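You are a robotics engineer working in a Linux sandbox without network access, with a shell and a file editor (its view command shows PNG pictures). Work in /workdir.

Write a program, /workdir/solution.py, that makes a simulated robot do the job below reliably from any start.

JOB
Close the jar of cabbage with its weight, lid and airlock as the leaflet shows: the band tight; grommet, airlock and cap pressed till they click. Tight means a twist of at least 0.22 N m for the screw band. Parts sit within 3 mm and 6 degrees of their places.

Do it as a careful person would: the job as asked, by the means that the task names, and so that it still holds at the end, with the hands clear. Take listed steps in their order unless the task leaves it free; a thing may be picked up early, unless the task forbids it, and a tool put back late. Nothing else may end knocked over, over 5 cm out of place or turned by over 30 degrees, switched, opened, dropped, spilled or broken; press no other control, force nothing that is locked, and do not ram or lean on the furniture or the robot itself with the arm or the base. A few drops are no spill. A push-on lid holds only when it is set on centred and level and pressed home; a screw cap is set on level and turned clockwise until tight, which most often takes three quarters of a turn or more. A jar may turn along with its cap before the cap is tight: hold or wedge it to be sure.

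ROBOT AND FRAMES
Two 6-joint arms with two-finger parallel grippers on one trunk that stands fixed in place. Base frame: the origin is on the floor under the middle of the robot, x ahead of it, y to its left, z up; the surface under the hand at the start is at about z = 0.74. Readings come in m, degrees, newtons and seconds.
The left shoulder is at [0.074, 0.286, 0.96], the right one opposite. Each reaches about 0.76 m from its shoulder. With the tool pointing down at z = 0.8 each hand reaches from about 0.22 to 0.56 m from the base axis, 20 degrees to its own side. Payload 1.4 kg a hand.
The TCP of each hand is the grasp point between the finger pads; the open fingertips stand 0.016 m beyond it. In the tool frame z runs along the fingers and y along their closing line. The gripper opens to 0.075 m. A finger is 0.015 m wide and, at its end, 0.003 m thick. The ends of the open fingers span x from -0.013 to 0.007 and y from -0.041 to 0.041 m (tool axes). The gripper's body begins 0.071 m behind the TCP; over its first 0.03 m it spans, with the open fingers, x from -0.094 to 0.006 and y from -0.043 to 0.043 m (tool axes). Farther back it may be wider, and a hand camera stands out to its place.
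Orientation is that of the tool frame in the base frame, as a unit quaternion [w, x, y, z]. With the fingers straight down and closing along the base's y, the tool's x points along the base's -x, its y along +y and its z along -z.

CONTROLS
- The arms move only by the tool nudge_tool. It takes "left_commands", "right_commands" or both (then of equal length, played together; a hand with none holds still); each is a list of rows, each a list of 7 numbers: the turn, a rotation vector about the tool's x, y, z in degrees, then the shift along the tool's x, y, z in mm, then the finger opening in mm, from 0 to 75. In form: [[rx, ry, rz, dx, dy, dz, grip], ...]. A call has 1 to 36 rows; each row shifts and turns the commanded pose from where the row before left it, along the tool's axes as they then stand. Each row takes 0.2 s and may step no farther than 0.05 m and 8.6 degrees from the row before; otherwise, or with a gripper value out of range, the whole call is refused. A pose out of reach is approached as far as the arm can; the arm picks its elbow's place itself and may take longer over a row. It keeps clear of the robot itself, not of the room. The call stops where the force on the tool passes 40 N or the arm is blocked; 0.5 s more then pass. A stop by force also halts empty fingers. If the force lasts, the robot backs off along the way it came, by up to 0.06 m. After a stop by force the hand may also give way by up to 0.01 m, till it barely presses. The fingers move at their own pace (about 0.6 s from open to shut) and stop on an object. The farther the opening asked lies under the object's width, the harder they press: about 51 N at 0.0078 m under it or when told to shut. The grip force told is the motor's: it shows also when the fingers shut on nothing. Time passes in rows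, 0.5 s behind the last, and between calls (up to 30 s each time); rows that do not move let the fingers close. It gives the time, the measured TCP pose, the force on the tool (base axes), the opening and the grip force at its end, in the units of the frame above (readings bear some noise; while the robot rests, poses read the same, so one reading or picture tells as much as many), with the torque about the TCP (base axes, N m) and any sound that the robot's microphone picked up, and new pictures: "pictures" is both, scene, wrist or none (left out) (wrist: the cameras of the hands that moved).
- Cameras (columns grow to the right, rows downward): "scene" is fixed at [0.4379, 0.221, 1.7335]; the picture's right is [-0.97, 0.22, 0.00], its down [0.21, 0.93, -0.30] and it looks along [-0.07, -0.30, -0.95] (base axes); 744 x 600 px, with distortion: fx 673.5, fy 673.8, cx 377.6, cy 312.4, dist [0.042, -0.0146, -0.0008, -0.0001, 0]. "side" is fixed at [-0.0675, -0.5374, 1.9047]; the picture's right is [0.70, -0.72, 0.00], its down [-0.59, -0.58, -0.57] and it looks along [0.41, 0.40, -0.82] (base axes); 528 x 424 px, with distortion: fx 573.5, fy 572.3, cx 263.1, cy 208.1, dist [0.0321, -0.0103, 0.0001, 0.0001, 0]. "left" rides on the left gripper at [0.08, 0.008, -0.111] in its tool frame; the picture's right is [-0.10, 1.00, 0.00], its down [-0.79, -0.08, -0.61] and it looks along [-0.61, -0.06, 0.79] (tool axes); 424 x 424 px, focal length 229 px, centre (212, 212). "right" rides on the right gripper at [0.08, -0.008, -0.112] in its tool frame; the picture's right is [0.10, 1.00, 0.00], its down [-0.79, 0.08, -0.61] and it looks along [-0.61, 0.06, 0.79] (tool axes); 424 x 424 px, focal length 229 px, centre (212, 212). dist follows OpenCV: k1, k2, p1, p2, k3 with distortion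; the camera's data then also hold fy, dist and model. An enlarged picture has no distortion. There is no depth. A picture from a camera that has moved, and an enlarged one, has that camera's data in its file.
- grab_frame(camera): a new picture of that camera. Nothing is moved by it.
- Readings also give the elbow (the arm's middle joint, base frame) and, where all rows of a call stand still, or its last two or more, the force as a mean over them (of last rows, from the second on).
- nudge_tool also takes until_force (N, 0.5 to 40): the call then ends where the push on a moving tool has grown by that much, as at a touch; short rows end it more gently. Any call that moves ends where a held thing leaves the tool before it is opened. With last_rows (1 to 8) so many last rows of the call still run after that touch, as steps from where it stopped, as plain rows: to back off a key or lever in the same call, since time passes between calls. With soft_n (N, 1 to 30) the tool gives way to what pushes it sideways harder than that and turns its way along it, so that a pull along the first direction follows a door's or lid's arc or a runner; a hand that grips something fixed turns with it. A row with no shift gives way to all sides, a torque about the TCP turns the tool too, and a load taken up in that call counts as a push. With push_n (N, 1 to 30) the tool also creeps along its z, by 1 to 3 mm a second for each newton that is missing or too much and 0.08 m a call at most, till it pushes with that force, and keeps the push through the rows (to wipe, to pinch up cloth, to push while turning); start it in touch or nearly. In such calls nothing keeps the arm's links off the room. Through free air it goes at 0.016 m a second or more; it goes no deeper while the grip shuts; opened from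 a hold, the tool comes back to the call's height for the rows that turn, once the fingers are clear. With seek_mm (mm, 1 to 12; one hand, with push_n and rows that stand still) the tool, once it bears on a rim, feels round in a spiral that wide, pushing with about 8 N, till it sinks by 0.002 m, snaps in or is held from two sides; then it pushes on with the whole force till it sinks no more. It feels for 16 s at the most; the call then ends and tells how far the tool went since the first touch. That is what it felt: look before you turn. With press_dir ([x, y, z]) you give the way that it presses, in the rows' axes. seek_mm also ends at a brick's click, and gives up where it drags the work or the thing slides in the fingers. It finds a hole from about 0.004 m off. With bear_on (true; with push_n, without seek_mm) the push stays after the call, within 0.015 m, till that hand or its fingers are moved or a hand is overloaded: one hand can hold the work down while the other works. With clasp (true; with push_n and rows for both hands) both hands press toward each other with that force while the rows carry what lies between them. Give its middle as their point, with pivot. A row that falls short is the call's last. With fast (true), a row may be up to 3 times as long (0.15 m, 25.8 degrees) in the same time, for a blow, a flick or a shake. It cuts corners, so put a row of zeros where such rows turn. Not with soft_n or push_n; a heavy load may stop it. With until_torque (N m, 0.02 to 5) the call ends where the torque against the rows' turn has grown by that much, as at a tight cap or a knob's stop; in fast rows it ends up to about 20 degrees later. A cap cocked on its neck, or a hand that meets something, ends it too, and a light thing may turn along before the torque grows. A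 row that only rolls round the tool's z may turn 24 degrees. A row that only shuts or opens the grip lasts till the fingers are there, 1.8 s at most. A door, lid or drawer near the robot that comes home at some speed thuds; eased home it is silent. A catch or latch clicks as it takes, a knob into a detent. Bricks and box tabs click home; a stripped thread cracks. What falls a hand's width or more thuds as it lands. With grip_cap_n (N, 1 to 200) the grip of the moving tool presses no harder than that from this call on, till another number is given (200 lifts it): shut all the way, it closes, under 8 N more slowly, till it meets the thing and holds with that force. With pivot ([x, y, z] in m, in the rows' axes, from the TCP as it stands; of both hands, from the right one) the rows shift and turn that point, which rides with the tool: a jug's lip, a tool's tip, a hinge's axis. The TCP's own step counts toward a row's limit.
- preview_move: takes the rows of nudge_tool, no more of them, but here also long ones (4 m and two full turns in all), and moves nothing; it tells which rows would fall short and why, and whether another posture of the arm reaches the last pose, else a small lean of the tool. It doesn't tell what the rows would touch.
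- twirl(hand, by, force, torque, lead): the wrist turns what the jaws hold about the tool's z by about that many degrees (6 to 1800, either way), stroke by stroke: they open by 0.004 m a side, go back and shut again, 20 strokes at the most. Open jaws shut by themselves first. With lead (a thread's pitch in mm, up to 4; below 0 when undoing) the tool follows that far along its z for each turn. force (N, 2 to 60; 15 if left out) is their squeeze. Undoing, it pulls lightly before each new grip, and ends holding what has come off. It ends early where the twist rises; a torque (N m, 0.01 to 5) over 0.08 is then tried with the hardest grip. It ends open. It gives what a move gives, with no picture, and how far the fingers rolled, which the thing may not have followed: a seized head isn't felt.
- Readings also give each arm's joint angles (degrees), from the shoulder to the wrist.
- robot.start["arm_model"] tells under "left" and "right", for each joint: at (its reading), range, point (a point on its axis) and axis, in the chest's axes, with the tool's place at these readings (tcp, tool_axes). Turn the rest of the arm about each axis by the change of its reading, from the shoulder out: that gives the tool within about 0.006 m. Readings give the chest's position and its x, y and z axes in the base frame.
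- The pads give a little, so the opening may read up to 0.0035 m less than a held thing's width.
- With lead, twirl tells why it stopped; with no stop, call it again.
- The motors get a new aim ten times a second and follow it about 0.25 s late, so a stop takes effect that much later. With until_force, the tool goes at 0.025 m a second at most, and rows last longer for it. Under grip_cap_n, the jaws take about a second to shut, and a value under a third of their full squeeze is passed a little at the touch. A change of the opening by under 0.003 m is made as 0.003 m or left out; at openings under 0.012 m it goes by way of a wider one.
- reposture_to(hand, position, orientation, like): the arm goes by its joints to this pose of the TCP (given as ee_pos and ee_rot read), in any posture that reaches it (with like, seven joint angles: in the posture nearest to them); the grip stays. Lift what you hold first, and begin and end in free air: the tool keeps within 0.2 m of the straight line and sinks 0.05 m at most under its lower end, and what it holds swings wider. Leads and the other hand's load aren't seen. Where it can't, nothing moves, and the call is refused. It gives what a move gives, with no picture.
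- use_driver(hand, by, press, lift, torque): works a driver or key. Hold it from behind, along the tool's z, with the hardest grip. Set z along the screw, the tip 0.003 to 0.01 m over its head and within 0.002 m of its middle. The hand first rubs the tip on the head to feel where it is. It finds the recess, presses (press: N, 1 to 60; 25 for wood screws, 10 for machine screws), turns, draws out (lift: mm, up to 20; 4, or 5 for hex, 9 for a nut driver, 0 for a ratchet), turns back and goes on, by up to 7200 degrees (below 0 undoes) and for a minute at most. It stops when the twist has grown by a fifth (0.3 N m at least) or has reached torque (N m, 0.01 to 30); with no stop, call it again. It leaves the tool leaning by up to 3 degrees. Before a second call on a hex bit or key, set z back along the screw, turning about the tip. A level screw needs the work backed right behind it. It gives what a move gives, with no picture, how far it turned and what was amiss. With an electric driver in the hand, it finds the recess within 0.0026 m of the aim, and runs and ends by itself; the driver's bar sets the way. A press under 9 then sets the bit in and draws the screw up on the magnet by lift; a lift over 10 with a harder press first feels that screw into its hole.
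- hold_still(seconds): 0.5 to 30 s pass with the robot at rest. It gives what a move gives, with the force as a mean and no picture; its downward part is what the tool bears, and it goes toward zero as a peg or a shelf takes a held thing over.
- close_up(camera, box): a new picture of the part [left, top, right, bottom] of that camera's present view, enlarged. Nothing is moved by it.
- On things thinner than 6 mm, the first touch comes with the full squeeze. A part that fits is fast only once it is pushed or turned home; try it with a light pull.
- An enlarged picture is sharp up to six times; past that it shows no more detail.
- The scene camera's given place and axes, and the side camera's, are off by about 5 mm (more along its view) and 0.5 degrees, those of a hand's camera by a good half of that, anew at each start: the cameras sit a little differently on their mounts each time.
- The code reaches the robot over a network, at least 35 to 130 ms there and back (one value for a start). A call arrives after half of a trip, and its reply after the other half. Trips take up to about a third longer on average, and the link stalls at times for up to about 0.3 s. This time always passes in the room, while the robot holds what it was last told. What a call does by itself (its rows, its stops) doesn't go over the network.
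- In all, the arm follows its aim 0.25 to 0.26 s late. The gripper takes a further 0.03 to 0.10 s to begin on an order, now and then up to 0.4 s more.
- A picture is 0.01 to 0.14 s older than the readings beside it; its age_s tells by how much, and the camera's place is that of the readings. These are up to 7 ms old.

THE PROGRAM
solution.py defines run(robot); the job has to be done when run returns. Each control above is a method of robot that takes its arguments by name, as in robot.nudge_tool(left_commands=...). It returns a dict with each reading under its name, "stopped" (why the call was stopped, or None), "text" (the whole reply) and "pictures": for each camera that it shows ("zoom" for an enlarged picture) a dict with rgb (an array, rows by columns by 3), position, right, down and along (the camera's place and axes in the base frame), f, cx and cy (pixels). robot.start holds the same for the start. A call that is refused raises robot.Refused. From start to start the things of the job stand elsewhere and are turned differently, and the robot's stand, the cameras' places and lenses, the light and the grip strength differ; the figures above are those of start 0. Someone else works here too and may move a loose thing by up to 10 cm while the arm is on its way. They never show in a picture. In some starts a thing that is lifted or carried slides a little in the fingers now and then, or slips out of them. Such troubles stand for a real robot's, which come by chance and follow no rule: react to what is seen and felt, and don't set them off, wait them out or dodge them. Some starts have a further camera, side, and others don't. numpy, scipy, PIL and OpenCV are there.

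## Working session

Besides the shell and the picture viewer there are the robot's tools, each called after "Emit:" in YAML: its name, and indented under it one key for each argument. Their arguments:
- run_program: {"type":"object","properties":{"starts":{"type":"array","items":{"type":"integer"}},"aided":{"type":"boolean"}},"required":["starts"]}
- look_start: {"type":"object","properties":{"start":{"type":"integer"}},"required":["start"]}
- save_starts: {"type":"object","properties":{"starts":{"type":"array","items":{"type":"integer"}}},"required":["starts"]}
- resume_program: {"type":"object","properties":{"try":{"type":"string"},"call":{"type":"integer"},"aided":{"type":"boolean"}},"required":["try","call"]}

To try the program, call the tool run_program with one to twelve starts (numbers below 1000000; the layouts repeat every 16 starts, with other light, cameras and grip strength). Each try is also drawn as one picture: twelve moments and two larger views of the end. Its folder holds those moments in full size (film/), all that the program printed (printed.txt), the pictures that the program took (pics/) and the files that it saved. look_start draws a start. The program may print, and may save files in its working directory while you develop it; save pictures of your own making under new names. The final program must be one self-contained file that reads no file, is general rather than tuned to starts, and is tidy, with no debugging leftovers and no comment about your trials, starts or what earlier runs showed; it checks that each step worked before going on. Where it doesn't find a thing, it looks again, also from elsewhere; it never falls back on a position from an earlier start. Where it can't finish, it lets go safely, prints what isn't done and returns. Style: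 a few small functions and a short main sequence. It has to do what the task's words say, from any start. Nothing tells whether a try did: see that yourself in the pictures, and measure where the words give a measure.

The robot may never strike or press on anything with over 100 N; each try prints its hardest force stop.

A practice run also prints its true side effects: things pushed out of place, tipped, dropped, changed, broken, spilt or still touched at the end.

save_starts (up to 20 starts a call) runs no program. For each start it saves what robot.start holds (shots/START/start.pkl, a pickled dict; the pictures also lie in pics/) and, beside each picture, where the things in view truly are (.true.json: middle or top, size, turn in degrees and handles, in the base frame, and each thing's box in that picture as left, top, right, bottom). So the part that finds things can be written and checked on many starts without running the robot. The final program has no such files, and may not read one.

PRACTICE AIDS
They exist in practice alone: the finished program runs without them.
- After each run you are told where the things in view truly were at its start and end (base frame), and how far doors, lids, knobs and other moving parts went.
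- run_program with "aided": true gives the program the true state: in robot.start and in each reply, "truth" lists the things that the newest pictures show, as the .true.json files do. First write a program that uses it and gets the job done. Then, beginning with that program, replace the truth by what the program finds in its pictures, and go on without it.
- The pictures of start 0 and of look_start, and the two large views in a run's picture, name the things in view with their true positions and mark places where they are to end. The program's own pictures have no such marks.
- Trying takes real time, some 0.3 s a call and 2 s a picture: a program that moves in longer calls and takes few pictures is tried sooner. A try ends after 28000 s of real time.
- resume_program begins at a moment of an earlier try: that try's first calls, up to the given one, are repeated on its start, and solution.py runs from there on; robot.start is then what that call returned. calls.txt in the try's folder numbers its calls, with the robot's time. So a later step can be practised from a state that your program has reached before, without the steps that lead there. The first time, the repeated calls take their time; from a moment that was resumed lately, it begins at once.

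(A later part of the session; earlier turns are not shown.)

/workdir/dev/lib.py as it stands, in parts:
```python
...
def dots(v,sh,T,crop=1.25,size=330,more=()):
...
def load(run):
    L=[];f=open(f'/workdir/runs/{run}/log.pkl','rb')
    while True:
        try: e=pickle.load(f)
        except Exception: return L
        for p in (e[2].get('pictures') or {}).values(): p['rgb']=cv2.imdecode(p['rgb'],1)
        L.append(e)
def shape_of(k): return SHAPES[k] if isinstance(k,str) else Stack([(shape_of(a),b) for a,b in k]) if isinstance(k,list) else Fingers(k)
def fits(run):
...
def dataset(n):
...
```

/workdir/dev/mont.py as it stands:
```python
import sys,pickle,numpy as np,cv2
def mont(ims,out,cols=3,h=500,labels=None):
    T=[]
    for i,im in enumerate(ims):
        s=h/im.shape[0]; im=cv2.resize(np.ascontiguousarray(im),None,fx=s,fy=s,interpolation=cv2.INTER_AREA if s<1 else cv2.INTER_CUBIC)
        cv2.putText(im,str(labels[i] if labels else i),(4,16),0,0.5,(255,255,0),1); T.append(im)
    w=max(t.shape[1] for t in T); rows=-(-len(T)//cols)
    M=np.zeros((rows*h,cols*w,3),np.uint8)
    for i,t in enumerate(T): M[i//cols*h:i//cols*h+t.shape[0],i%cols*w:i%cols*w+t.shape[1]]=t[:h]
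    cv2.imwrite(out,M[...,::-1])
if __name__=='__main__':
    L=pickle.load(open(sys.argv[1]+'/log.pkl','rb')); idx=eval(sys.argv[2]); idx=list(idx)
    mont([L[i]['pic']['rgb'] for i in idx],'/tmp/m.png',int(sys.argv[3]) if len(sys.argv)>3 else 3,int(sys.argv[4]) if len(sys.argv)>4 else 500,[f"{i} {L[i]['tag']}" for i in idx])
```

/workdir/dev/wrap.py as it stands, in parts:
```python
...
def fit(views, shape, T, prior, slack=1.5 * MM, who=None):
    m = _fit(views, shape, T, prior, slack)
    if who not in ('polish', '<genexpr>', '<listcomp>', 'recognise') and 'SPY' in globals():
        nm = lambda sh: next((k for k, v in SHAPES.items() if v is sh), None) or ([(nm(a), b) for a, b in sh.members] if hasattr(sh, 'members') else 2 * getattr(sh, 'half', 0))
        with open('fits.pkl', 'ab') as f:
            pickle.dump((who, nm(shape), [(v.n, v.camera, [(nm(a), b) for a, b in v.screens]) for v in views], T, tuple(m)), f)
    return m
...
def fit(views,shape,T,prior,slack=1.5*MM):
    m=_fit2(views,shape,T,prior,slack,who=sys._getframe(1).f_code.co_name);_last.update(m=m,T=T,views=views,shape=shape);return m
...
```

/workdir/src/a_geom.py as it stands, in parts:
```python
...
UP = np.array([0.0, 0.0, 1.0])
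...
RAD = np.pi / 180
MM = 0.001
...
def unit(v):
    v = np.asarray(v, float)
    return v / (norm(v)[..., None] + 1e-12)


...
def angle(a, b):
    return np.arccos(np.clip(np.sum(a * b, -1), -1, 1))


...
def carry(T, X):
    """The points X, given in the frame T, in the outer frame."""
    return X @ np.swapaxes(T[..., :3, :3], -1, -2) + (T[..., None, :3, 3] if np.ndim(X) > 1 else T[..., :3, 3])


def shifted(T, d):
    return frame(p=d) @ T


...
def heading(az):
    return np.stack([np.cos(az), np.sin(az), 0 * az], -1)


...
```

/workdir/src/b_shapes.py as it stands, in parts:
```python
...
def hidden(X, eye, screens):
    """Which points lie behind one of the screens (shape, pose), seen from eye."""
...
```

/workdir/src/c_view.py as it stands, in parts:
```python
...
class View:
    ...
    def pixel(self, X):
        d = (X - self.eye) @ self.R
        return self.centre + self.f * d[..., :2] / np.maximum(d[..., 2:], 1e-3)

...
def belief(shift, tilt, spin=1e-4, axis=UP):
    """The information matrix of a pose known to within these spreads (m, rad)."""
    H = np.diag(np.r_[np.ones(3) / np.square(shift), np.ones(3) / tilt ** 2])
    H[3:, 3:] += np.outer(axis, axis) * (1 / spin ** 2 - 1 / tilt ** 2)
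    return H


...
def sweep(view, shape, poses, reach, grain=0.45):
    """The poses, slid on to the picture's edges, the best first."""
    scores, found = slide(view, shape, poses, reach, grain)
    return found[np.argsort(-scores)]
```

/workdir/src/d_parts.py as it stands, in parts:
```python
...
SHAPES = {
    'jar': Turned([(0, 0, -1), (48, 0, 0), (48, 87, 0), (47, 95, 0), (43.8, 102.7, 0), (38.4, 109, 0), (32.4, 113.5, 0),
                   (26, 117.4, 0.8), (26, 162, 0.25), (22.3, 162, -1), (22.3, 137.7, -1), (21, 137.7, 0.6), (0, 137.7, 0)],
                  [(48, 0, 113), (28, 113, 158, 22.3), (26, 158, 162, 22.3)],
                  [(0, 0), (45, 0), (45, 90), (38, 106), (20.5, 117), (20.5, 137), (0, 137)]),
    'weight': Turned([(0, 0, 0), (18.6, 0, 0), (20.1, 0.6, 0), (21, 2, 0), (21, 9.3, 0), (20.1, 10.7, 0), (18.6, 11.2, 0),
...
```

Emit:
run_program:
  starts: [73,75]
  aided: true

```text
start 73: the program ran to its end; ended at 1187 s after 854 calls; force stops 0; side effects: none; picture: runs/031_start73/film.png
truly, at the start (base frame, m): fermenting jar middle [0.407, -0.085, 0.821], turned 157.0 degrees; clay weight middle [0.447, 0.101, 0.768], turned 89.0 degrees; sealing ring middle [0.397, 0.184, 0.762], turned -112.0 degrees; pierced lid middle [0.298, 0.109, 0.766], turned -134.0 degrees; float bell middle [0.347, -0.3, 0.756], turned 10.0 degrees; screw band middle [0.272, 0.216, 0.761], turned -24.0 degrees; rubber grommet middle [0.362, -0.18, 0.748], turned 105.0 degrees; airlock body middle [0.543, -0.265, 0.757], turned 129.0 degrees; airlock cap middle [0.419, -0.305, 0.764], turned 151.0 degrees; airlock board middle [0.43, -0.26, 0.749], turned -90.0 degrees; lid board middle [0.376, 0.147, 0.749], turned -78.0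 degrees; airlock leaflet middle [0.706, -0.204, 0.873], turned -80.0 degrees
truly, at the end (base frame, m): fermenting jar middle [0.406, -0.083, 0.821], turned 144.0 degrees; clay weight middle [0.407, -0.084, 0.888], turned 53.0 degrees; sealing ring middle [0.406, -0.083, 0.901], turned -156.0 degrees; pierced lid middle [0.407, -0.083, 0.909], turned -171.0 degrees; float bell middle [0.407, -0.082, 0.955], turned 45.0 degrees; screw band middle [0.406, -0.083, 0.9], turned 53.0 degrees; rubber grommet middle [0.407, -0.083, 0.918], turned -144.0 degrees; airlock body middle [0.407, -0.083, 0.949], turned -159.0 degrees; airlock cap middle [0.407, -0.083, 0.984], turned -163.0 degrees

start 75: the program ran to its end; ended at 1264 s after 975 calls; force stops 0; side effects: none; picture: runs/031_start75/film.png
truly, at the start (base frame, m): fermenting jar middle [0.44, 0.082, 0.821], turned 120.0 degrees; clay weight middle [0.503, 0.226, 0.768], turned -53.0 degrees; sealing ring middle [0.525, 0.319, 0.762], turned -178.0 degrees; pierced lid middle [0.408, 0.265, 0.766], turned 63.0 degrees; float bell middle [0.506, -0.042, 0.774], turned -164.0 degrees; screw band middle [0.413, 0.415, 0.763], turned 8.0 degrees; rubber grommet middle [0.42, -0.081, 0.758], turned -76.0 degrees; airlock body middle [0.507, -0.133, 0.781], turned -76.0 degrees; airlock cap middle [0.437, -0.151, 0.764], turned -76.0 degrees; lid board middle [0.458, 0.31, 0.749], turned -113.0 degrees
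truly, at the end (base frame, m): fermenting jar middle [0.442, 0.084, 0.821], turned 109.0 degrees; clay weight middle [0.442, 0.084, 0.888], turned -102.0 degrees; sealing ring middle [0.442, 0.084, 0.901], turned 135.0 degrees; pierced lid middle [0.443, 0.084, 0.909], turned 24.0 degrees; float bell middle [0.444, 0.086, 0.955], turned -173.0 degrees; screw band middle [0.442, 0.084, 0.9], turned 73.0 degrees; rubber grommet middle [0.443, 0.084, 0.918], turned -73.0 degrees; airlock body middle [0.443, 0.084, 0.949], turned -44.0 degrees; airlock cap middle [0.443, 0.084, 0.984], turned -62.0 degrees
truly, parts that move: pizza box right front ear turns from 90 (shut) to 0 (open) degrees: -0 at the start, -0 to -0 on the way, -0 at the end; pizza box right side turns from 90 (shut) to 0 (open) degrees: 0 at the start, 0 to 0 on the way, 0 at the end
```

```bash
cd /workdir; cat runs/031_start73/out.txt | cut -c1-170 | head -150; grep -v '^  \[' runs/031_start75/out.txt
```

```text
  [4] recognise lid board 1 sh 0.82 ev 1.3 riv 1.3 t0 [0.38 0.15]
  [5] recognise airlock board 1 sh 0.84 ev 1.5 riv 1.5 t0 [ 0.44 -0.25]
  [7] recognise leaflet 1 sh 0.75 ev 0.7 riv 0.7 t0 [ 0.72 -0.2 ]
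  [8] recognise jar 1 sh 0.48 ev 0.5 riv 0.5 t0 [ 0.42 -0.08]
  [9] recognise cap 1 sh 0.61 ev 1.0 riv 0.5 t0 [ 0.43 -0.3 ]
  [10] recognise cap 1 sh 0.61 ev 1.0 riv 0.5 t0 [ 0.43 -0.3 ]
  [11] recognise cap 1 sh 0.40 ev 0.2 riv 0.1 t71 [ 0.45 -0.33]
  [12] recognise cap 1 sh 0.30 ev 0.0 riv -0.5 t126 [ 0.43 -0.3 ]
  [13] recognise cap 1 sh 0.64 ev 1.1 riv 0.6 t0 [ 0.43 -0.3 ]
  [14] recognise bell 1 sh 0.44 ev 0.5 riv 0.4 t180 [ 0.36 -0.29]
  [15] recognise bell 1 sh 0.39 ev 0.1 riv 0.1 t39 [ 0.56 -0.25]
  [16] recognise bell 1 sh 0.43 ev 0.1 riv 0.1 t38 [ 0.56 -0.25]
  [17] recognise ring 1 sh 0.78 ev 2.7 riv 1.0 t0 [0.41 0.19]
  [18] recognise band 1 sh 0.39 ev 0.2 riv 0.1 t66 [0.49 0.13]
  [19] recognise band 1 sh 0.76 ev 2.2 riv 0.9 t24 [0.28 0.22]
  [20] recognise lid 1 sh 0.73 ev 2.2 riv 0.7 t0 [0.31 0.12]
  [21] recognise weight 1 sh 0.58 ev 0.9 riv 0.4 t0 [0.46 0.11]
  [22] recognise weight 1 sh 0.32 ev 0.0 riv 0.0 t74 [0.32 0.07]
  [23] recognise weight 1 sh 0.28 ev -0.1 riv -0.1 t92 [0.38 0.07]
  [24] recognise weight 1 sh 0.34 ev 0.0 riv -0.1 t92 [0.43 0.08]
  [25] recognise weight 1 sh 0.15 ev -0.4 riv -0.5 t83 [0.33 0.11]
  [26] recognise body 1 sh 0.76 ev 1.9 riv 0.5 t90 [ 0.55 -0.26]
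  [27] recognise grommet 1 sh 0.77 ev 1.8 riv 1.1 t0 [ 0.37 -0.17]
===== weight 49 cpu 27
  [52] jar 0.38 [-0.82 -0.2 ] [0.407, -0.085, 0.821] 157.0 0
  [54] jar 0.56 [-0.14 -0.21] [0.407, -0.085, 0.821] 157.0 0
  [55] jar 0.51 [-1.62 -0.14] [0.407, -0.085, 0.821] 157.0 0
  [57] jar 0.52 [-4.84 -7.64] [0.407, -0.085, 0.821] 157.0 0
  [58] jar 0.28 [-28.39  -3.32] [0.407, -0.085, 0.821] 157.0 0
  [64] recognise weight 2 sh 0.80 ev 2.3 riv 0.8 t0 [0.46 0.11]
  [67] recognise weight 3 sh 0.84 ev 3.8 riv 1.1 t0 [0.46 0.11]
  [67] located weight [ 42.3 185.5  17.5] t0 TRUE [ 40. 186.  17.] t0
  [67] plan left lean 24 w 14.0 [-1.25  0.56 18.84] value 2.25 None
  [70] aim weight 0.8 [ 42.7 185.   17.2] t0 TRUE [ 40. 186.  17.] t0
  [85] took weight width 12.9 23.8
  [87] register left 0.6 [-1.38  0.63 -1.3 ]
  [89] register left 0.64 [-0.03 -0.13 -0.18]
  [90] register right 0.6 [-2.71 -4.5   2.9 ]
  [90]   measure weight [0.56, 0.81] moved [-2.3  2.7  1.9  1.4 -0.8] at [ -4.    4.4 185.9] t2 TRUE [ -5.   4. 184.] t1
  [97] register left 0.65 [-0.33 -0.28 -0.18]
  [98] register right 0.61 [ 1.1   0.76 -0.77]
  [98]   measure weight [0.55, 0.78] moved [ 0.  -0.2 -0.4  0.4  0.8] at [  0.4  -1.5 166. ] t1 TRUE [  0.  -1. 165.] t1
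  [106] register left 0.58 [-0.09  1.45  0.7 ]
  [107] register right 0.62 [-0.05  0.02 -0.1 ]
  [107]   measure weight [0.73, 0.78] moved [ 0.6 -1.  -1.4  0.2 -0.1] at [  1.2   0.1 166.3] t0 TRUE [  0.   0. 165.] t1
  [109] register left 0.64 [ 0.29 -0.82 -0.96]
  [110] register right 0.61 [-0.11 -0.06  0.06]
  [110]   measure weight [0.62, 0.76] moved [-0.5  0.8  1.  -0.4  0.5] at [  0.9  -0.  166.3] t0 TRUE [  0.   0. 165.] t1
  [113] register left 0.65 [ 0.65  0.3  -0.41]
  [114] register right 0.63 [-0.08 -0.22 -0.08]
  [114]   measure weight [0.58, 0.77] moved [-0.   0.1  0.3  0.1 -0.2] at [  1.9  -0.6 166.8] t0 TRUE [  1.   0. 165.] t1
  [119] register left 0.57 [-0.17  0.86  1.78]
  [120] register right 0.61 [ 0.11  0.05 -0.08]
  [120]   measure weight [0.75, 0.68] moved [ 0.5 -0.9 -1.2  0.   0.1] at [  0.8  -0.5 167.4] t0 TRUE [  0.   0. 166.] t1
  [122] register left 0.66 [ 0.33 -0.9  -1.38]
  [123] register right 0.62 [0.05 0.07 0.02]
  [123]   measure weight [0.59, 0.73] moved [-0.5  0.9  1.2 -0.3 -0.3] at [  0.6  -0.5 167.4] t0 TRUE [  0.   0. 166.] t1
  [133] lowered, left -0.7 [-0.4  0.  -0.5  0.   0.2  0.3]
  [136] register left 0.55 [-1.38 -0.83 -0.31]
  [137] register right 0.55 [-1.35 -0.28 -0.07]
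  [137]   measure weight [0.47, 0.66] moved [-0.5 -0.8  0.6 -0.5 -0.4] at [ -0.5  -0.8 138.4] t1 TRUE [  0.  -1. 137.] t0
  [137]   measure weight [0.47, 0.66] moved [-0.5 -0.8  0.6 -0.5 -0.4] at [ -0.5  -0.8 138.4] t1 TRUE [  0.  -1. 137.] t0
  [137] INSPECT weight [  0.9 138.3   0.7] TRUE [  0.  -1. 137.] t0
===== ring 137 cpu 38
  [143] jar 0.58 [ 0.13 -0.2 ] [0.407, -0.085, 0.821] 157.0 0
  [148] recognise ring 2 sh 0.84 ev 5.4 riv 1.6 t0 [0.41 0.19]
  [148] located ring [ -8.7 269.1  18.9] t0 TRUE [-10. 269.  18.] t0
  [148] plan left lean 24 w 7.0 [-11.51 -19.5   16.23] value 1.56 None
  [151] aim ring 0.86 [ -8.5 269.4  18.5] t0 TRUE [-10. 269.  18.] t0
  [167] took ring width 7.0 48.7
  [169] register left 0.59 [-2.28 -0.36 -0.82]
  [171] register left 0.57 [ 0.22  0.45 -0.69]
  [172] register right 0.6 [ 2.01 -0.03 -0.11]
  [172]   measure ring [0.76, 0.66] moved [ 0.9 -1.5  2.8  9.2 -4.5] at [ -2.1  -1.5 185.4] t10 TRUE [ -2.  -1. 186.] t11
  [179] register left 0.6 [-0.31 -0.33 -1.21]
  [180] register right 0.57 [-0.44 -0.34  0.42]
  [180]   measure ring [0.79, 0.21] moved [-0.7  1.   0.7  0.6 -0.3] at [ -0.5   0.6 167. ] t1 TRUE [  0.   0. 168.] t1
  [189] lowered, left -0.5 [ 0.8  0.7  1.8 -0.1  0.3  0.2]
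  [192] register left 0.7 [-0.49 -0.35 -0.25]
  [193] register right 0.65 [ 1.61  1.47 -1.39]
  [193]   measure ring [0.88, 0.89] moved [ 0.2 -0.   0.  -0.1  0.2] at [  0.2  -0.  157.1] t0 TRUE [  0.   0. 156.] t0
  [193]   measure ring [0.88, 0.89] moved [ 0.2 -0.   0.  -0.1  0.2] at [  0.2  -0.  157.1] t0 TRUE [  0.   0. 156.] t0
  [193] INSPECT ring [  0.2 157.    0.2] TRUE [  0.   0. 156.] t0
===== lid 193 cpu 46
  [199] jar 0.61 [ 0.01 -0.3 ] [0.407, -0.085, 0.821] 157.0 0
  [204] recognise lid 2 sh 0.84 ev 4.4 riv 1.7 t0 [0.31 0.12]
  [204] located lid [-107.8  194.6   18.2] t0 TRUE [-109.  194.   18.] t0
  [204] plan right lean 12 w 25.0 [-0.84 -1.46 17.76] value 2.67 None
  [209] aim lid 0.79 [-108.   195.    18.8] t0 TRUE [-109.  194.   18.] t0
  [221] took lid width 24.0 20.7
  [223] register right 0.7 [-2.73 -0.2  -0.28]
  [226] register right 0.68 [ 0.02 -0.14  0.02]
  [227] register left 0.64 [-3.61 -0.84 -4.19]
  [227]   measure ring [0.79, 0.85] moved [ 0.2  0.   0.   0.  -0.2] at [  0.3   0.  157.2] t0 TRUE [  0.   0. 156.] t0
  [227]   measure lid [0.78, 0.63] moved [ 0.8  0.6  1.5  0.3 -0.3] at [ -1.3  -1.1 184.1] t1 TRUE [ -1.  -1. 184.] t1
  [240] register right 0.67 [ 0.42 -0.48  0.05]
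  [241] register left 0.65 [-0.44  0.37  0.63]
  [241]   measure ring [0.72, 0.82] moved [ 0.1 -0.   0.1  0.1  0.1] at [  0.4   0.  157.3] t0 TRUE [  0.   0. 156.] t0
  [241]   measure lid [0.85, 0.72] moved [ 0.1  0.1 -0.  -0.1 -0.1] at [  0.6  -0.7 169.5] t0 TRUE [  1.  -1. 169.] t0
  [249] lowered, left 0.1 [-0.3 -0.   0.4  0.  -0.1 -0. ]
  [252] register left 0.62 [ 0.37 -0.49 -0.38]
  [253] register right 0.7 [ 0.13  0.2  -0.37]
  [253]   measure lid [0.75, 0.79] moved [ 0.  -0.1  0.1 -0.2  0.1] at [  0.4  -0.1 161.4] t0 TRUE [  1.   0. 161.] t0
  [253]   measure lid [0.75, 0.79] moved [ 0.  -0.1  0.1 -0.2  0.1] at [  0.4  -0.1 161.4] t0 TRUE [  1.   0. 161.] t0
  [253] INSPECT lid [0.1 4.1 0.3] TRUE [  1.   0. 161.] t0
===== band 253 cpu 55
  [259] jar 0.51 [-0.06 -0.33] [0.407, -0.085, 0.821] 157.0 0
  [264] recognise band 2 sh 0.89 ev 4.1 riv 1.4 t23 [0.28 0.22]
  [264] located band [-133.2  302.4    9.1] t23 TRUE [-135.  301.   10.] t23
  [264] plan right lean 30 w 60.0 [ 0.59 -1.81 11.54] value 2.28 None
  [269] aim band 0.87 [-134.5  304.9   12.2] t22 TRUE [-135.  301.   10.] t23
  [283] took band width 58.8 20.9
  [285] register right 0.68 [-2.89 -0.05  0.39]
  [287] register right 0.67 [-0.2  -0.14 -0.2 ]
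  [288] register left 0.68 [-3.96  0.18 -5.17]
  [288]   measure band [0.87, 0.56] moved [-1.9 -0.8  4.5  0.1  0.4] at [ -3.   -1.1 189.3] t0 TRUE [ -3.  -1. 190.] t0
  [294] register right 0.67 [ 0.52 -0.96  0.14]
  [295] register left 0.67 [ 0.   -0.08 -0.06]
  [295]   measure band [0.83, 0.67] moved [ 0.2  0.1 -0.1 -0.  -0. ] at [  0.7  -0.7 172.3] t0 TRUE [  0.  -1. 172.] t0
  [297] register right 0.66 [ 0.39 -0.61 -0.09]
  [298] register left 0.67 [-0.03 -0.06 -0.01]
  [298]   measure band [0.85, 0.66] moved [ 0.  0.  0. -0.  0.] at [  0.7  -0.8 172.1] t0 TRUE [  0.  -1. 172.] t0
  [300] register right 0.66 [ 0.13 -0.27  0.24]
  [301] register left 0.67 [0.03 0.02 0.03]
  [301]   measure band [0.85, 0.64] moved [-0.  0.  0. -0.  0.] at [  0.7  -0.8 172.1] t0 TRUE [  0.  -1. 172.] t0
  [310] register right 0.66 [ 0.24 -0.14 -0.14]
  [311] register left 0.65 [-0.21 -0.14  0.11]
  [311]   measure band [0.83, 0.67] moved [-0.  -0.1  0.  -0.  -0. ] at [  0.6   0.2 171.9] t0 TRUE [  0.   0. 172.] t1
  [325] lowered, left 1.0 [-0.9  0.4  2.  -0.1 -0.1  0.1]
  [328] register left 0.52 [-0.85  1.65 -0.63]
  [329] register right 0.56 [ 0.58 -0.2  -0.97]
  [329]   measure band [0.77, 0.8] moved [ 0.   0.   0.  -0.3  0.3] at [  0.    0.  155.2] t0 TRUE [  0.   0. 156.] t0
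  [329]   measure band [0.77, 0.8] moved [ 0.   0.   0.  -0.3  0.3] at [  0.    0.  155.2] t0 TRUE [  0.   0. 156.] t0
  [329] INSPECT band [  0.  155.    0.4] TRUE [  0.   0. 156.] t0
  [329] stroke right lean 12 144
  [332] register right 0.7 [-0.72  1.17  0.5 ]
  [332] aim band 0.7 [  0.    0.  155.2] t0 TRUE [  0.   0. 156.] t0
  [368] turned 144 False z -1.7
  [401] turned 144 False z -3.9
  [432] turned 144 False z -3.4
  [465] turned 144 False z -4.6
  [482] turned 48 True z -2.3
===== grommet 485 cpu 71
  [490] jar 0.66 [-0.39  2.07] [0.406, -0.083, 0.821] 144.0 0
  [495] recognise grommet 2 sh 0.79 ev 3.4 riv 0.8 t0 [ 0.37 -0.17]
  [495] located grommet [-43.4 -96.    0. ] t0 TRUE [-44. -97.  -0.] t0
  [495] plan right lean 12 w 21.0 [-0.52  1.6  18.21] value 1.67 None
  [498] aim grommet 0.79 [-43.5 -95.5   0.3] t0 TRUE [-44. -97.  -0.] t0
  [509] took grommet width 15.1 6.2
  [511] register right 0.83 [-0.91 -1.56  0.24]
===== weight 44 cpu 21
weight: the jar is not seen where it was
===== ring 153 cpu 39
===== lid 215 cpu 47
===== band 285 cpu 58
===== grommet 520 cpu 75
===== body 625 cpu 87
===== bell 730 cpu 108
===== cap 846 cpu 131
the jar is closed
calls 975 cpu 155
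```

View /workdir/runs/031_start73/film.png

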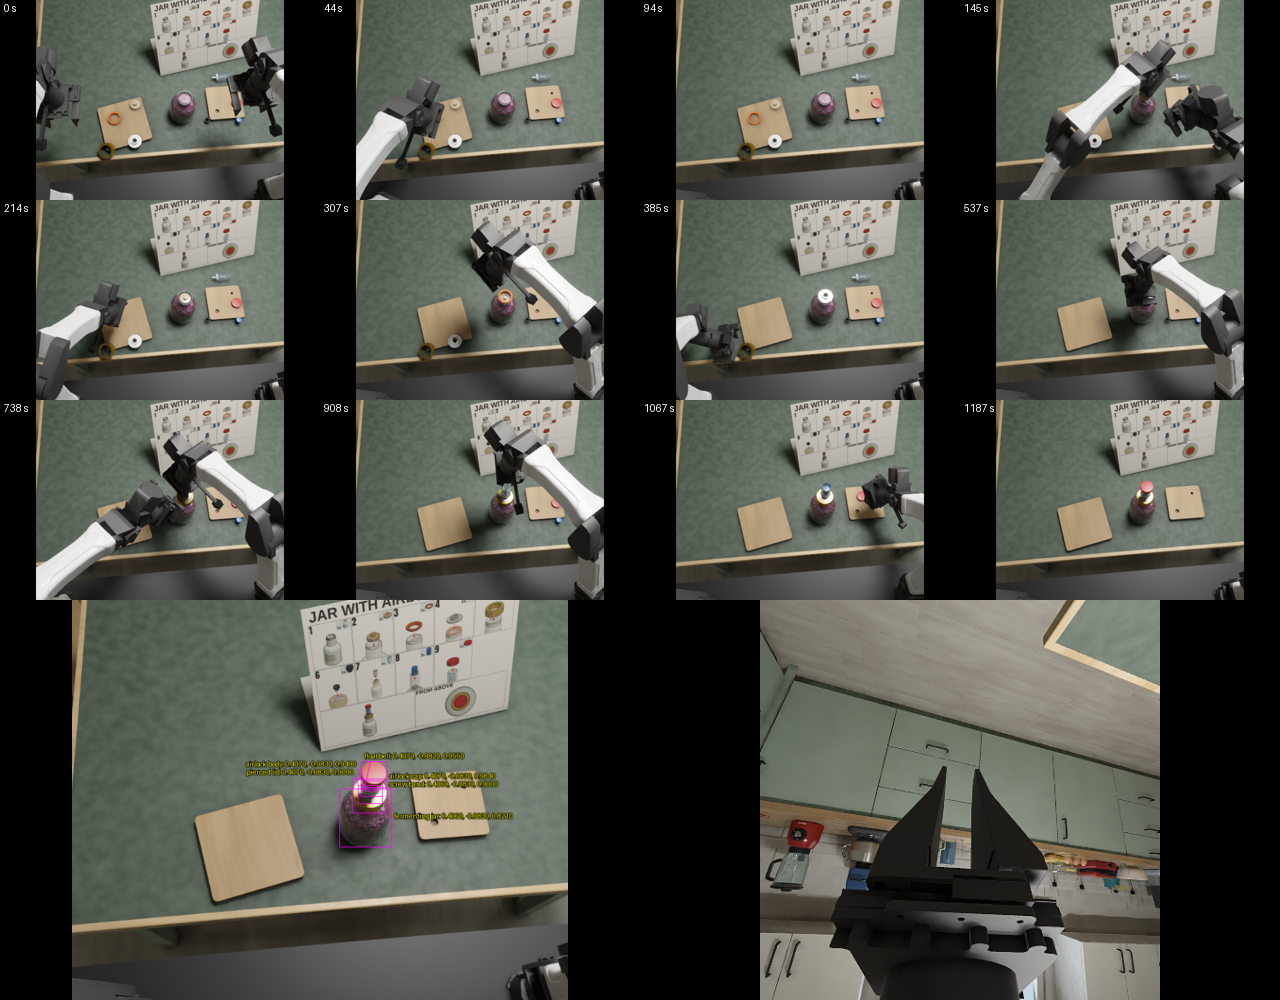

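View /workdir/runs/031_start75/film.png

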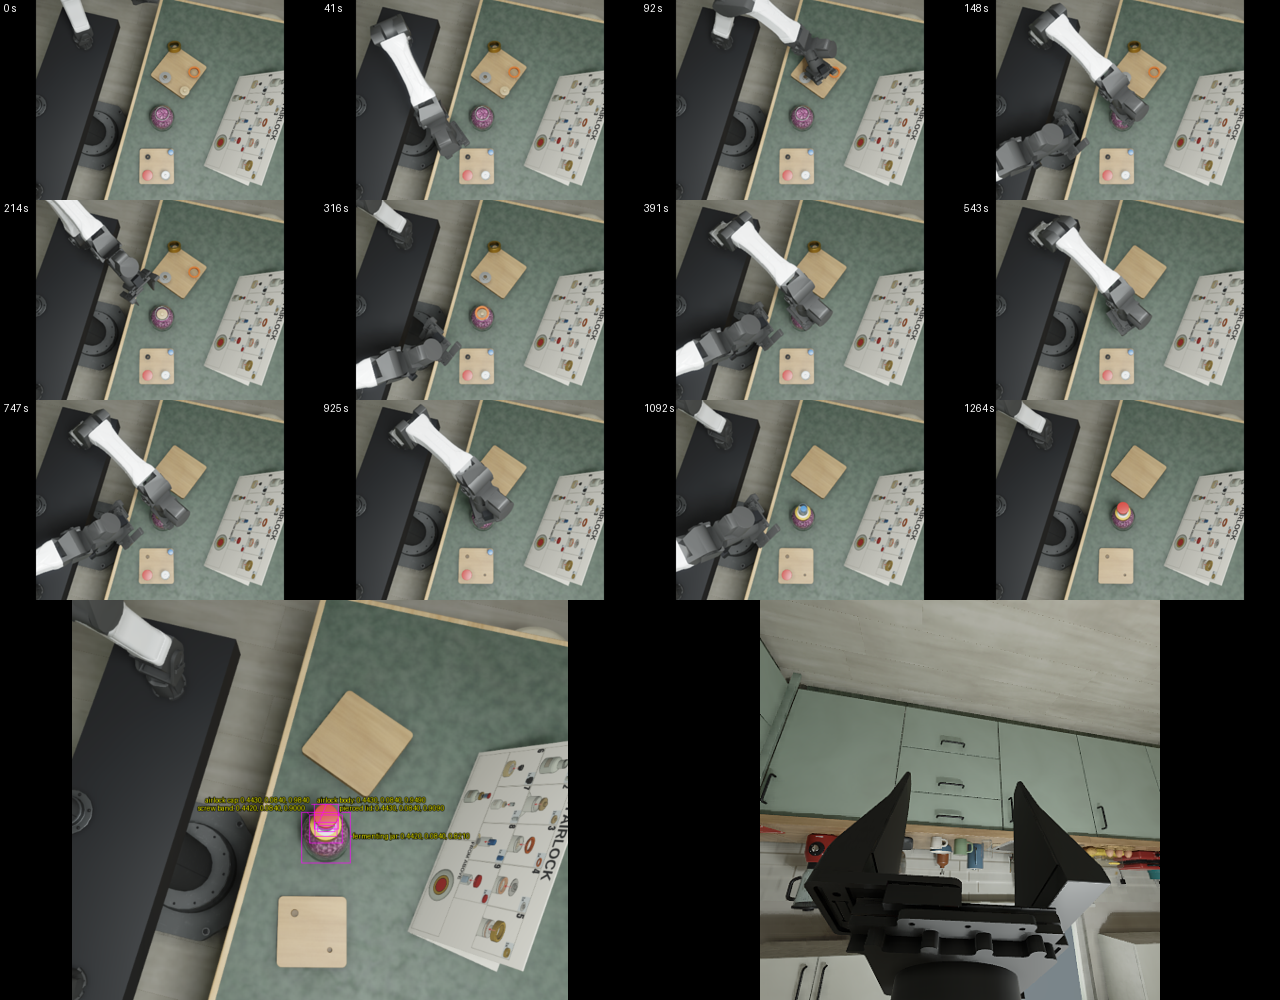

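```bash
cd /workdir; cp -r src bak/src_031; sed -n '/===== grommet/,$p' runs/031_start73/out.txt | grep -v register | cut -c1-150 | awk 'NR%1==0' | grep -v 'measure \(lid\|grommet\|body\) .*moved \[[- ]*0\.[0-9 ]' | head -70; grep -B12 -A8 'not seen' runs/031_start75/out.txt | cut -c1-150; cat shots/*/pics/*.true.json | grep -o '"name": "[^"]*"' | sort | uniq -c
```

```text
===== grommet 485 cpu 71
  [490] jar 0.66 [-0.39  2.07] [0.406, -0.083, 0.821] 144.0 0
  [495] recognise grommet 2 sh 0.79 ev 3.4 riv 0.8 t0 [ 0.37 -0.17]
  [495] located grommet [-43.4 -96.    0. ] t0 TRUE [-44. -97.  -0.] t0
  [495] plan right lean 12 w 21.0 [-0.52  1.6  18.21] value 1.67 None
  [498] aim grommet 0.79 [-43.5 -95.5   0.3] t0 TRUE [-44. -97.  -0.] t0
  [509] took grommet width 15.1 6.2
  [515]   measure grommet [0.43, 0.77] moved [ 4.2  1.2 -0.4  0.5  0.8] at [  5.9  -3.6 197.1] t1 TRUE [  5.  -2. 196.] t1
  [535] lowered, left 0.3 [ 0.3 -1.   0.5  0.3  0.1  0. ]
  [539] INSPECT grommet [0.2 9.4 0.2] TRUE [  1.   0. 170.] t0
  [539] pressing right lean 8 most 37
  [569]  snap
===== body 571 cpu 81
  [575] jar 0.7 [-0.05  0.04] [0.406, -0.083, 0.821] 144.0 0
  [580] recognise body 2 sh 0.60 ev 2.9 riv 0.9 t90 [ 0.55 -0.26]
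  [580] located body [ 138.1 -181.1  -19.9] t90 TRUE [ 137. -182.  -20.] t90
  [580] plan right lean 72 w 34.0 [-0.8   7.59 -6.12] value 1.53 None
  [583] aim body 0.67 [ 137.9 -180.9  -20.4] t90 TRUE [ 137. -182.  -20.] t90
  [594] took body width 33.3 15.7
  [600]   measure body [0.63, 0.72] moved [-1.  -0.6  1.5 -0.1 -0.1] at [ -1.6  -3.6 203.9] t0 TRUE [ -2.  -3. 203.] t0
  [628] lowered, left 0.3 [ 0.  -0.4  0.7 -0.1 -0.1 -0. ]
  [632] INSPECT body [0.1 4.7 0.4] TRUE [  1.   0. 174.] t0
  [632] pressing right lean 18 most 37
  [660]  snap
===== bell 662 cpu 97
  [666] jar 0.61 [-0.24 -0.2 ] [0.406, -0.083, 0.821] 144.0 0
  [671] recognise bell 2 sh 0.85 ev 1.8 riv 1.8 t0 [ 0.36 -0.29]
  [674] recognise bell 3 sh 0.90 ev 3.1 riv 3.0 t0 [ 0.36 -0.29]
  [677] recognise bell 4 sh 0.82 ev 4.3 riv 4.2 t0 [ 0.36 -0.29]
  [677] located bell [ -58.8 -215.2    0.1] t0 TRUE [ -59. -217.    0.] t0
  [677] plan right lean 24 w 22.0 [-2.58  0.   23.73] value 1.8 None
  [680] aim bell 0.9 [ -56.6 -216.2   -1.7] t0 TRUE [ -59. -217.    0.] t0
  [689] took bell width 20.7 14.3
  [695]   measure bell [0.89, 0.73] moved [-0.9 -0.8  2.5  0.2 -1. ] at [ -2.6  -8.7 268. ] t2 TRUE [ -3.  -8. 267.] t1
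  [706]   measure bell [0.87, 0.82] moved [-0.   0.2 -0.1 -1.2  0.2] at [  0.9   0.6 249.6] t1 TRUE [  0.   1. 249.] t1
  [715]   measure bell [0.86, 0.82] moved [ 0.1 -0.1  0.   1.   0.8] at [  1.3  -1.2 250.3] t1 TRUE [  1.  -1. 250.] t1
  [720]   measure bell [0.86, 0.84] moved [ 0.   0.   0.  -0.2  0.3] at [  1.   -0.3 250.7] t0 TRUE [  0.   0. 250.] t0
  [730] lowered, left 0.2 [-0.2  0.7  0.1 -0.1  0.2 -0.3]
  [734]   measure bell [0.73, 0.58] moved [0.1 0.3 0.1 1.5 0.2] at [  1.2  -0.  199.6] t2 TRUE [  1.   0. 199.] t0
  [734]   measure bell [0.73, 0.58] moved [0.1 0.3 0.1 1.5 0.2] at [  1.2  -0.  199.7] t1 TRUE [  1.   0. 199.] t0
  [734] INSPECT bell [ 0.3 27.1  1.5] TRUE [  1.   0. 199.] t0
===== cap 734 cpu 115
  [740] jar 0.54 [-0.03  0.06] [0.406, -0.083, 0.821] 144.0 0
  [745] recognise cap 2 sh 0.13 ev -0.6 riv -1.0 t71 [ 0.44 -0.31]
  [748] recognise cap 1 sh 0.64 ev 1.1 riv 0.6 t0 [ 0.46 -0.24]
  [749] recognise cap 1 sh 0.11 ev -0.4 riv -0.6 t89 [ 0.43 -0.25]
  [750] recognise cap 1 sh 0.24 ev -0.3 riv -0.5 t40 [ 0.46 -0.24]
  [751] recognise cap 1 sh 0.63 ev 1.1 riv 0.7 t0 [ 0.46 -0.24]
  [752] recognise cap 1 sh 0.40 ev 0.1 riv -0.2 t58 [ 0.46 -0.24]
  [756] recognise cap 2 sh 0.80 ev 3.0 riv 2.0 t0 [ 0.46 -0.24]
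  [759] recognise cap 3 sh 0.87 ev 4.7 riv 3.1 t0 [ 0.46 -0.24]
  [759] located cap [  47.8 -166.8   17.7] t0 TRUE [  47. -168.   18.] t0
  [759] plan right lean 30 w 41.0 [-1.9   0.   13.99] value 2.02 None
  [762] aim cap 0.88 [  48.4 -166.4   17.4] t0 TRUE [  47. -168.   18.] t0
  [773] took cap width 39.9 14.5
  [779]   measure cap [0.82, 0.83] moved [-0.6 -0.3  1.3 -0.5 -0.3] at [ -0.  -7. 267.] t1 TRUE [  0.  -6. 266.] t1
  [794]   measure cap [0.86, 0.87] moved [-0.2 -0.1  0.2 -0.   0.1] at [  0.5   0.3 249.6] t0 TRUE [  0.   1. 249.] t1
  [803]   measure cap [0.88, 0.89] moved [0.1 0.  0.  0.3 0.1] at [  1.2  -0.5 249.9] t1 TRUE [  1.   0. 249.] t1
  [812] lowered, left -0.2 [-0.8  0.9  1.4  0.2  0.6 -0.2]
  [816]   measure cap [0.89, 0.88] moved [-0.2 -0.   0.  -1.  -0.1] at [  1.   -0.4 240. ] t1 TRUE [  0.   0. 239.] t0
  [816]   measure cap [0.89, 0.88] moved [-0.2 -0.   0.  -1.  -0.1] at [  1.   -0.4 240. ] t1 TRUE [  0.   0. 239.] t0
  [816] INSPECT cap [ 0.2 67.5  1. ] TRUE [  0.   0. 239.] t0
  [816] pressing right lean 18 most 37
  [851]  snap
the jar is closed
calls 854 cpu 142
  [103] register right 0.59 [ 0.   -0.04  0.02]
  [103]   measure weight [0.72, 0.68] moved [-0.  -0.1 -0.   0.1  0.4] at [ -0.3  -1.6 166.5] t1 TRUE [  0.  -1. 166.] t1
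  [105] register left 0.59 [-0.41 -0.47  0.14]
  [106] register right 0.6 [-0.09 -0.03  0.03]
  [106]   measure weight [0.71, 0.71] moved [-0.1  0.   0.  -0.  -0.3] at [ -0.1  -1.4 167.3] t0 TRUE [  0.  -1. 166.] t1
  [109] register left 0.58 [-0.61 -1.25  0.27]
  [110] register right 0.59 [ 0.12  0.1  -0.08]
  [110]   measure weight [0.71, 0.72] moved [-0.   0.1  0.1  0.1 -0.1] at [ -0.4  -2.  167.3] t0 TRUE [ -1.  -2. 166.] t1
  [121] register left 0.59 [0.7  0.67 0.27]
  [122] register right 0.61 [-0.26  0.39 -0.  ]
  [122]   measure weight [0.68, 0.72] moved [ 0.1 -0.1 -0.2 -0.3  0.3] at [  0.4  -0.  167. ] t0 TRUE [  0.   0. 166.] t1
  [137] lowered, left -0.6 [0.6 0.3 0.4 0.1 0.  0.2]
weight: the jar is not seen where it was
  [147] jar 0.52 [-0.08 -0.97] [0.44, 0.082, 0.821] 120.0 0
  [152] register left 0.54 [ 0.1   0.54 -2.55]
  [153] register right 0.5 [-6.33 -8.48  2.73]
  [153]   measure weight [0.57, 0.62] moved [-0.1 -0.8  0.7 -0.5  1.2] at [ -0.1  -0.8 138.4] t1 TRUE [  0.  -1. 137.] t0
  [153]   measure weight [0.57, 0.62] moved [-0.1 -0.8  0.7 -0.5  1.2] at [ -0.1  -0.8 138.4] t1 TRUE [  0.  -1. 137.] t0
  [153] INSPECT weight [  0.8 138.4   1.3] TRUE [  0.  -1. 137.] t0
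===== ring 153 cpu 39
  [159] jar 0.54 [0.01 0.77] [0.44, 0.082, 0.821] 120.0 0
    128 "name": "airlock board"
    128 "name": "airlock body"
    128 "name": "airlock cap"
     16 "name": "airlock leaflet"
    128 "name": "clay weight"
    128 "name": "fermenting jar"
    128 "name": "float bell"
    124 "name": "lid board"
    128 "name": "pierced lid"
    128 "name": "rubber grommet"
    128 "name": "screw band"
    128 "name": "sealing ring"
```

```bash
cd /workdir; cat > dev/q3.py <<'EOF'
exec(open('/workdir/dev/lib.py').read());cv2.setNumThreads(1)
sh=SHAPES['bell'];ims=[];lab=[]
for n in map(int,sys.argv[1:]):
    room,data,tr,L=dataset(n);run=glob.glob(f'/workdir/runs/0[23][90]_start{n}')[0];R,new=pickle.load(open(run+'/recal.pkl','rb'))
    T0=R['bell'];line=f'{n} t{angle(T0[:3,2],UP)/RAD:.0f}'
    for v in data['bell']:
        if v.n in new: v.camera,g,S=new[v.n];v.screens=[(shape_of(a),b) for a,b in S]
        T=fit([v],sh,sweep(v,sh,[T0],.015,.25)[0],belief(.005,.02,axis=T0[:3,2])).pose
        c=unit(v.eye-T[:3,3])@T[:3,2];end=np.sign(c)*sh.height/2
        def ring(r):
            X=carry(T,r*MM*heading(np.arange(24)*np.pi/12)+end*UP);ok=~hidden(X,v.eye,v.screens);u=np.float32(v.pixel(X))
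            return cv2.remap(v.rgb,u[None],None,cv2.INTER_LINEAR)[0].mean(1)[ok]
        a=np.r_[ring(3),ring(6.5)];b=ring(9.6)
        if len(a)>10 and len(b)>5: line+=f' | c{c:5.2f} in {np.percentile(a,[15,50,85]).round()} rim {np.median(b):.0f} r {np.percentile(a,15)/np.median(b):.2f}'
        if n%16 in(2,6,7,14): ims.append(dots(v,sh,T,1.3,200));lab.append(f'{n} {c:.2f}')
    print(line)
mont(ims,'/tmp/m.png',6,200,lab)
EOF
python3 dev/q3.py 48 49 50 51 52 53 54 55 56 57 59 60 61 62 63
cat > dev/q4.py <<'EOF'
exec(open('/workdir/dev/lib.py').read());cv2.setNumThreads(1)
rng=np.random.default_rng(0);res={}
for run in sys.argv[1:]:
  F=[f for f in fits(run) if f[0]=='register']
  for who,name,V,T,m in F[::4]:
    v=V[0];st=shape_of(name);S=shifted(m.pose,rng.uniform(.035,.07)*heading(np.array(rng.uniform(0,6.3))));reach=.018
    tried=sweep(v,st,[shifted(S,unit(S[:3,3]-v.eye)*d*reach) for d in(-.6,-.3,0,.3,.6)],reach,.3);w=fit([v],st,tried[0],belief(.005,.01))
    res.setdefault(len(name),[]).append((m.share,w.share))
for k,a in sorted(res.items()): a=np.array(a);print(k,len(a),'right',np.percentile(a[:,0],[0,50]),'wrong',np.percentile(a[:,1],[50,90,100]))
EOF
python3 dev/q4.py 031_start73 031_start75
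```

```text
48 t0 | c 0.96 in [169. 176. 186.] rim 163 r 1.04 | c 0.53 in [179. 185. 190.] rim 190 r 0.94 | c 0.67 in [121. 131. 143.] rim 135 r 0.90
49 t0 | c 0.95 in [205. 214. 220.] rim 174 r 1.18 | c 0.53 in [167. 172. 177.] rim 178 r 0.94 | c 0.49 in [179. 183. 185.] rim 184 r 0.98
50 t89 | c 0.16 in [34. 35. 39.] rim 39 r 0.87 | c-0.56 in [66. 81. 92.] rim 64 r 1.03 | c-0.03 in [ 30.  83. 147.] rim 82 r 0.36
51 t0 | c 0.99 in [211. 229. 246.] rim 185 r 1.14 | c 0.54 in [156. 170. 182.] rim 186 r 0.84 | c 0.65 in [174. 187. 197.] rim 206 r 0.85
52 t0 | c 0.92 in [200. 212. 224.] rim 186 r 1.08 | c 0.50 in [165. 168. 171.] rim 174 r 0.95 | c 0.48 in [181. 184. 186.] rim 187 r 0.97
53 t0 | c 0.97 in [150. 154. 160.] rim 145 r 1.03 | c 0.53 in [159. 161. 163.] rim 163 r 0.98 | c 0.55 in [118. 122. 125.] rim 125 r 0.95
54 t89 | c 0.12 in [53. 57. 62.] rim 61 r 0.86 | c 0.12 in [72. 82. 95.] rim 76 r 0.95 | c 0.60 in [28. 31. 34.] rim 38 r 0.73
55 t89 | c 0.19 in [43. 46. 48.] rim 52 r 0.82 | c-0.44 in [35. 43. 95.] rim 90 r 0.39 | c-0.68 in [16. 24. 32.] rim 71 r 0.22
56 t0 | c 0.95 in [218. 231. 243.] rim 185 r 1.18 | c 0.53 in [162. 166. 168.] rim 165 r 0.98 | c 0.50 in [164. 167. 170.] rim 169 r 0.97
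57 t0 | c 0.97 in [176. 183. 192.] rim 168 r 1.04 | c 0.51 in [177. 179. 181.] rim 182 r 0.97 | c 0.68 in [115. 117. 119.] rim 121 r 0.95
59 t0 | c 1.00 in [193. 207. 225.] rim 174 r 1.11 | c 0.53 in [178. 183. 186.] rim 187 r 0.95 | c 0.54 in [139. 144. 148.] rim 150 r 0.92
60 t0 | c 0.93 in [190. 201. 214.] rim 176 r 1.08 | c 0.52 in [181. 194. 205.] rim 204 r 0.89 | c 0.68 in [166. 197. 227.] rim 173 r 0.96
61 t0 | c 0.96 in [202. 217. 229.] rim 181 r 1.12 | c 0.54 in [153. 156. 160.] rim 159 r 0.96 | c 0.50 in [185. 187. 188.] rim 186 r 0.99
62 t89 | c 0.06 in [71. 80. 86.] rim 67 r 1.06 | c 0.02 in [ 78.  96. 109.] rim 94 r 0.83 | c 0.86 in [38. 41. 44.] rim 44 r 0.85
63 t0 | c 0.97 in [221. 227. 230.] rim 172 r 1.29 | c 0.51 in [107. 109. 113.] rim 111 r 0.97 | c 0.81 in [39. 43. 55.] rim 51 r 0.77
1 8 right [0.59 0.6 ] wrong [0.26 0.34 0.45]
2 5 right [0.54 0.6 ] wrong [0.24 0.27 0.28]
3 6 right [0.65 0.72] wrong [0.19 0.28 0.35]
4 7 right [0.63 0.66] wrong [0.23 0.32 0.38]
5 5 right [0.51 0.7 ] wrong [0.2  0.21 0.21]
6 8 right [0.67 0.7 ] wrong [0.22 0.25 0.28]
7 9 right [0.7  0.73] wrong [0.19 0.29 0.38]
8 6 right [0.71 0.77] wrong [0.22 0.27 0.3 ]
9 3 right [0.75 0.79] wrong [0.2  0.23 0.23]
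```

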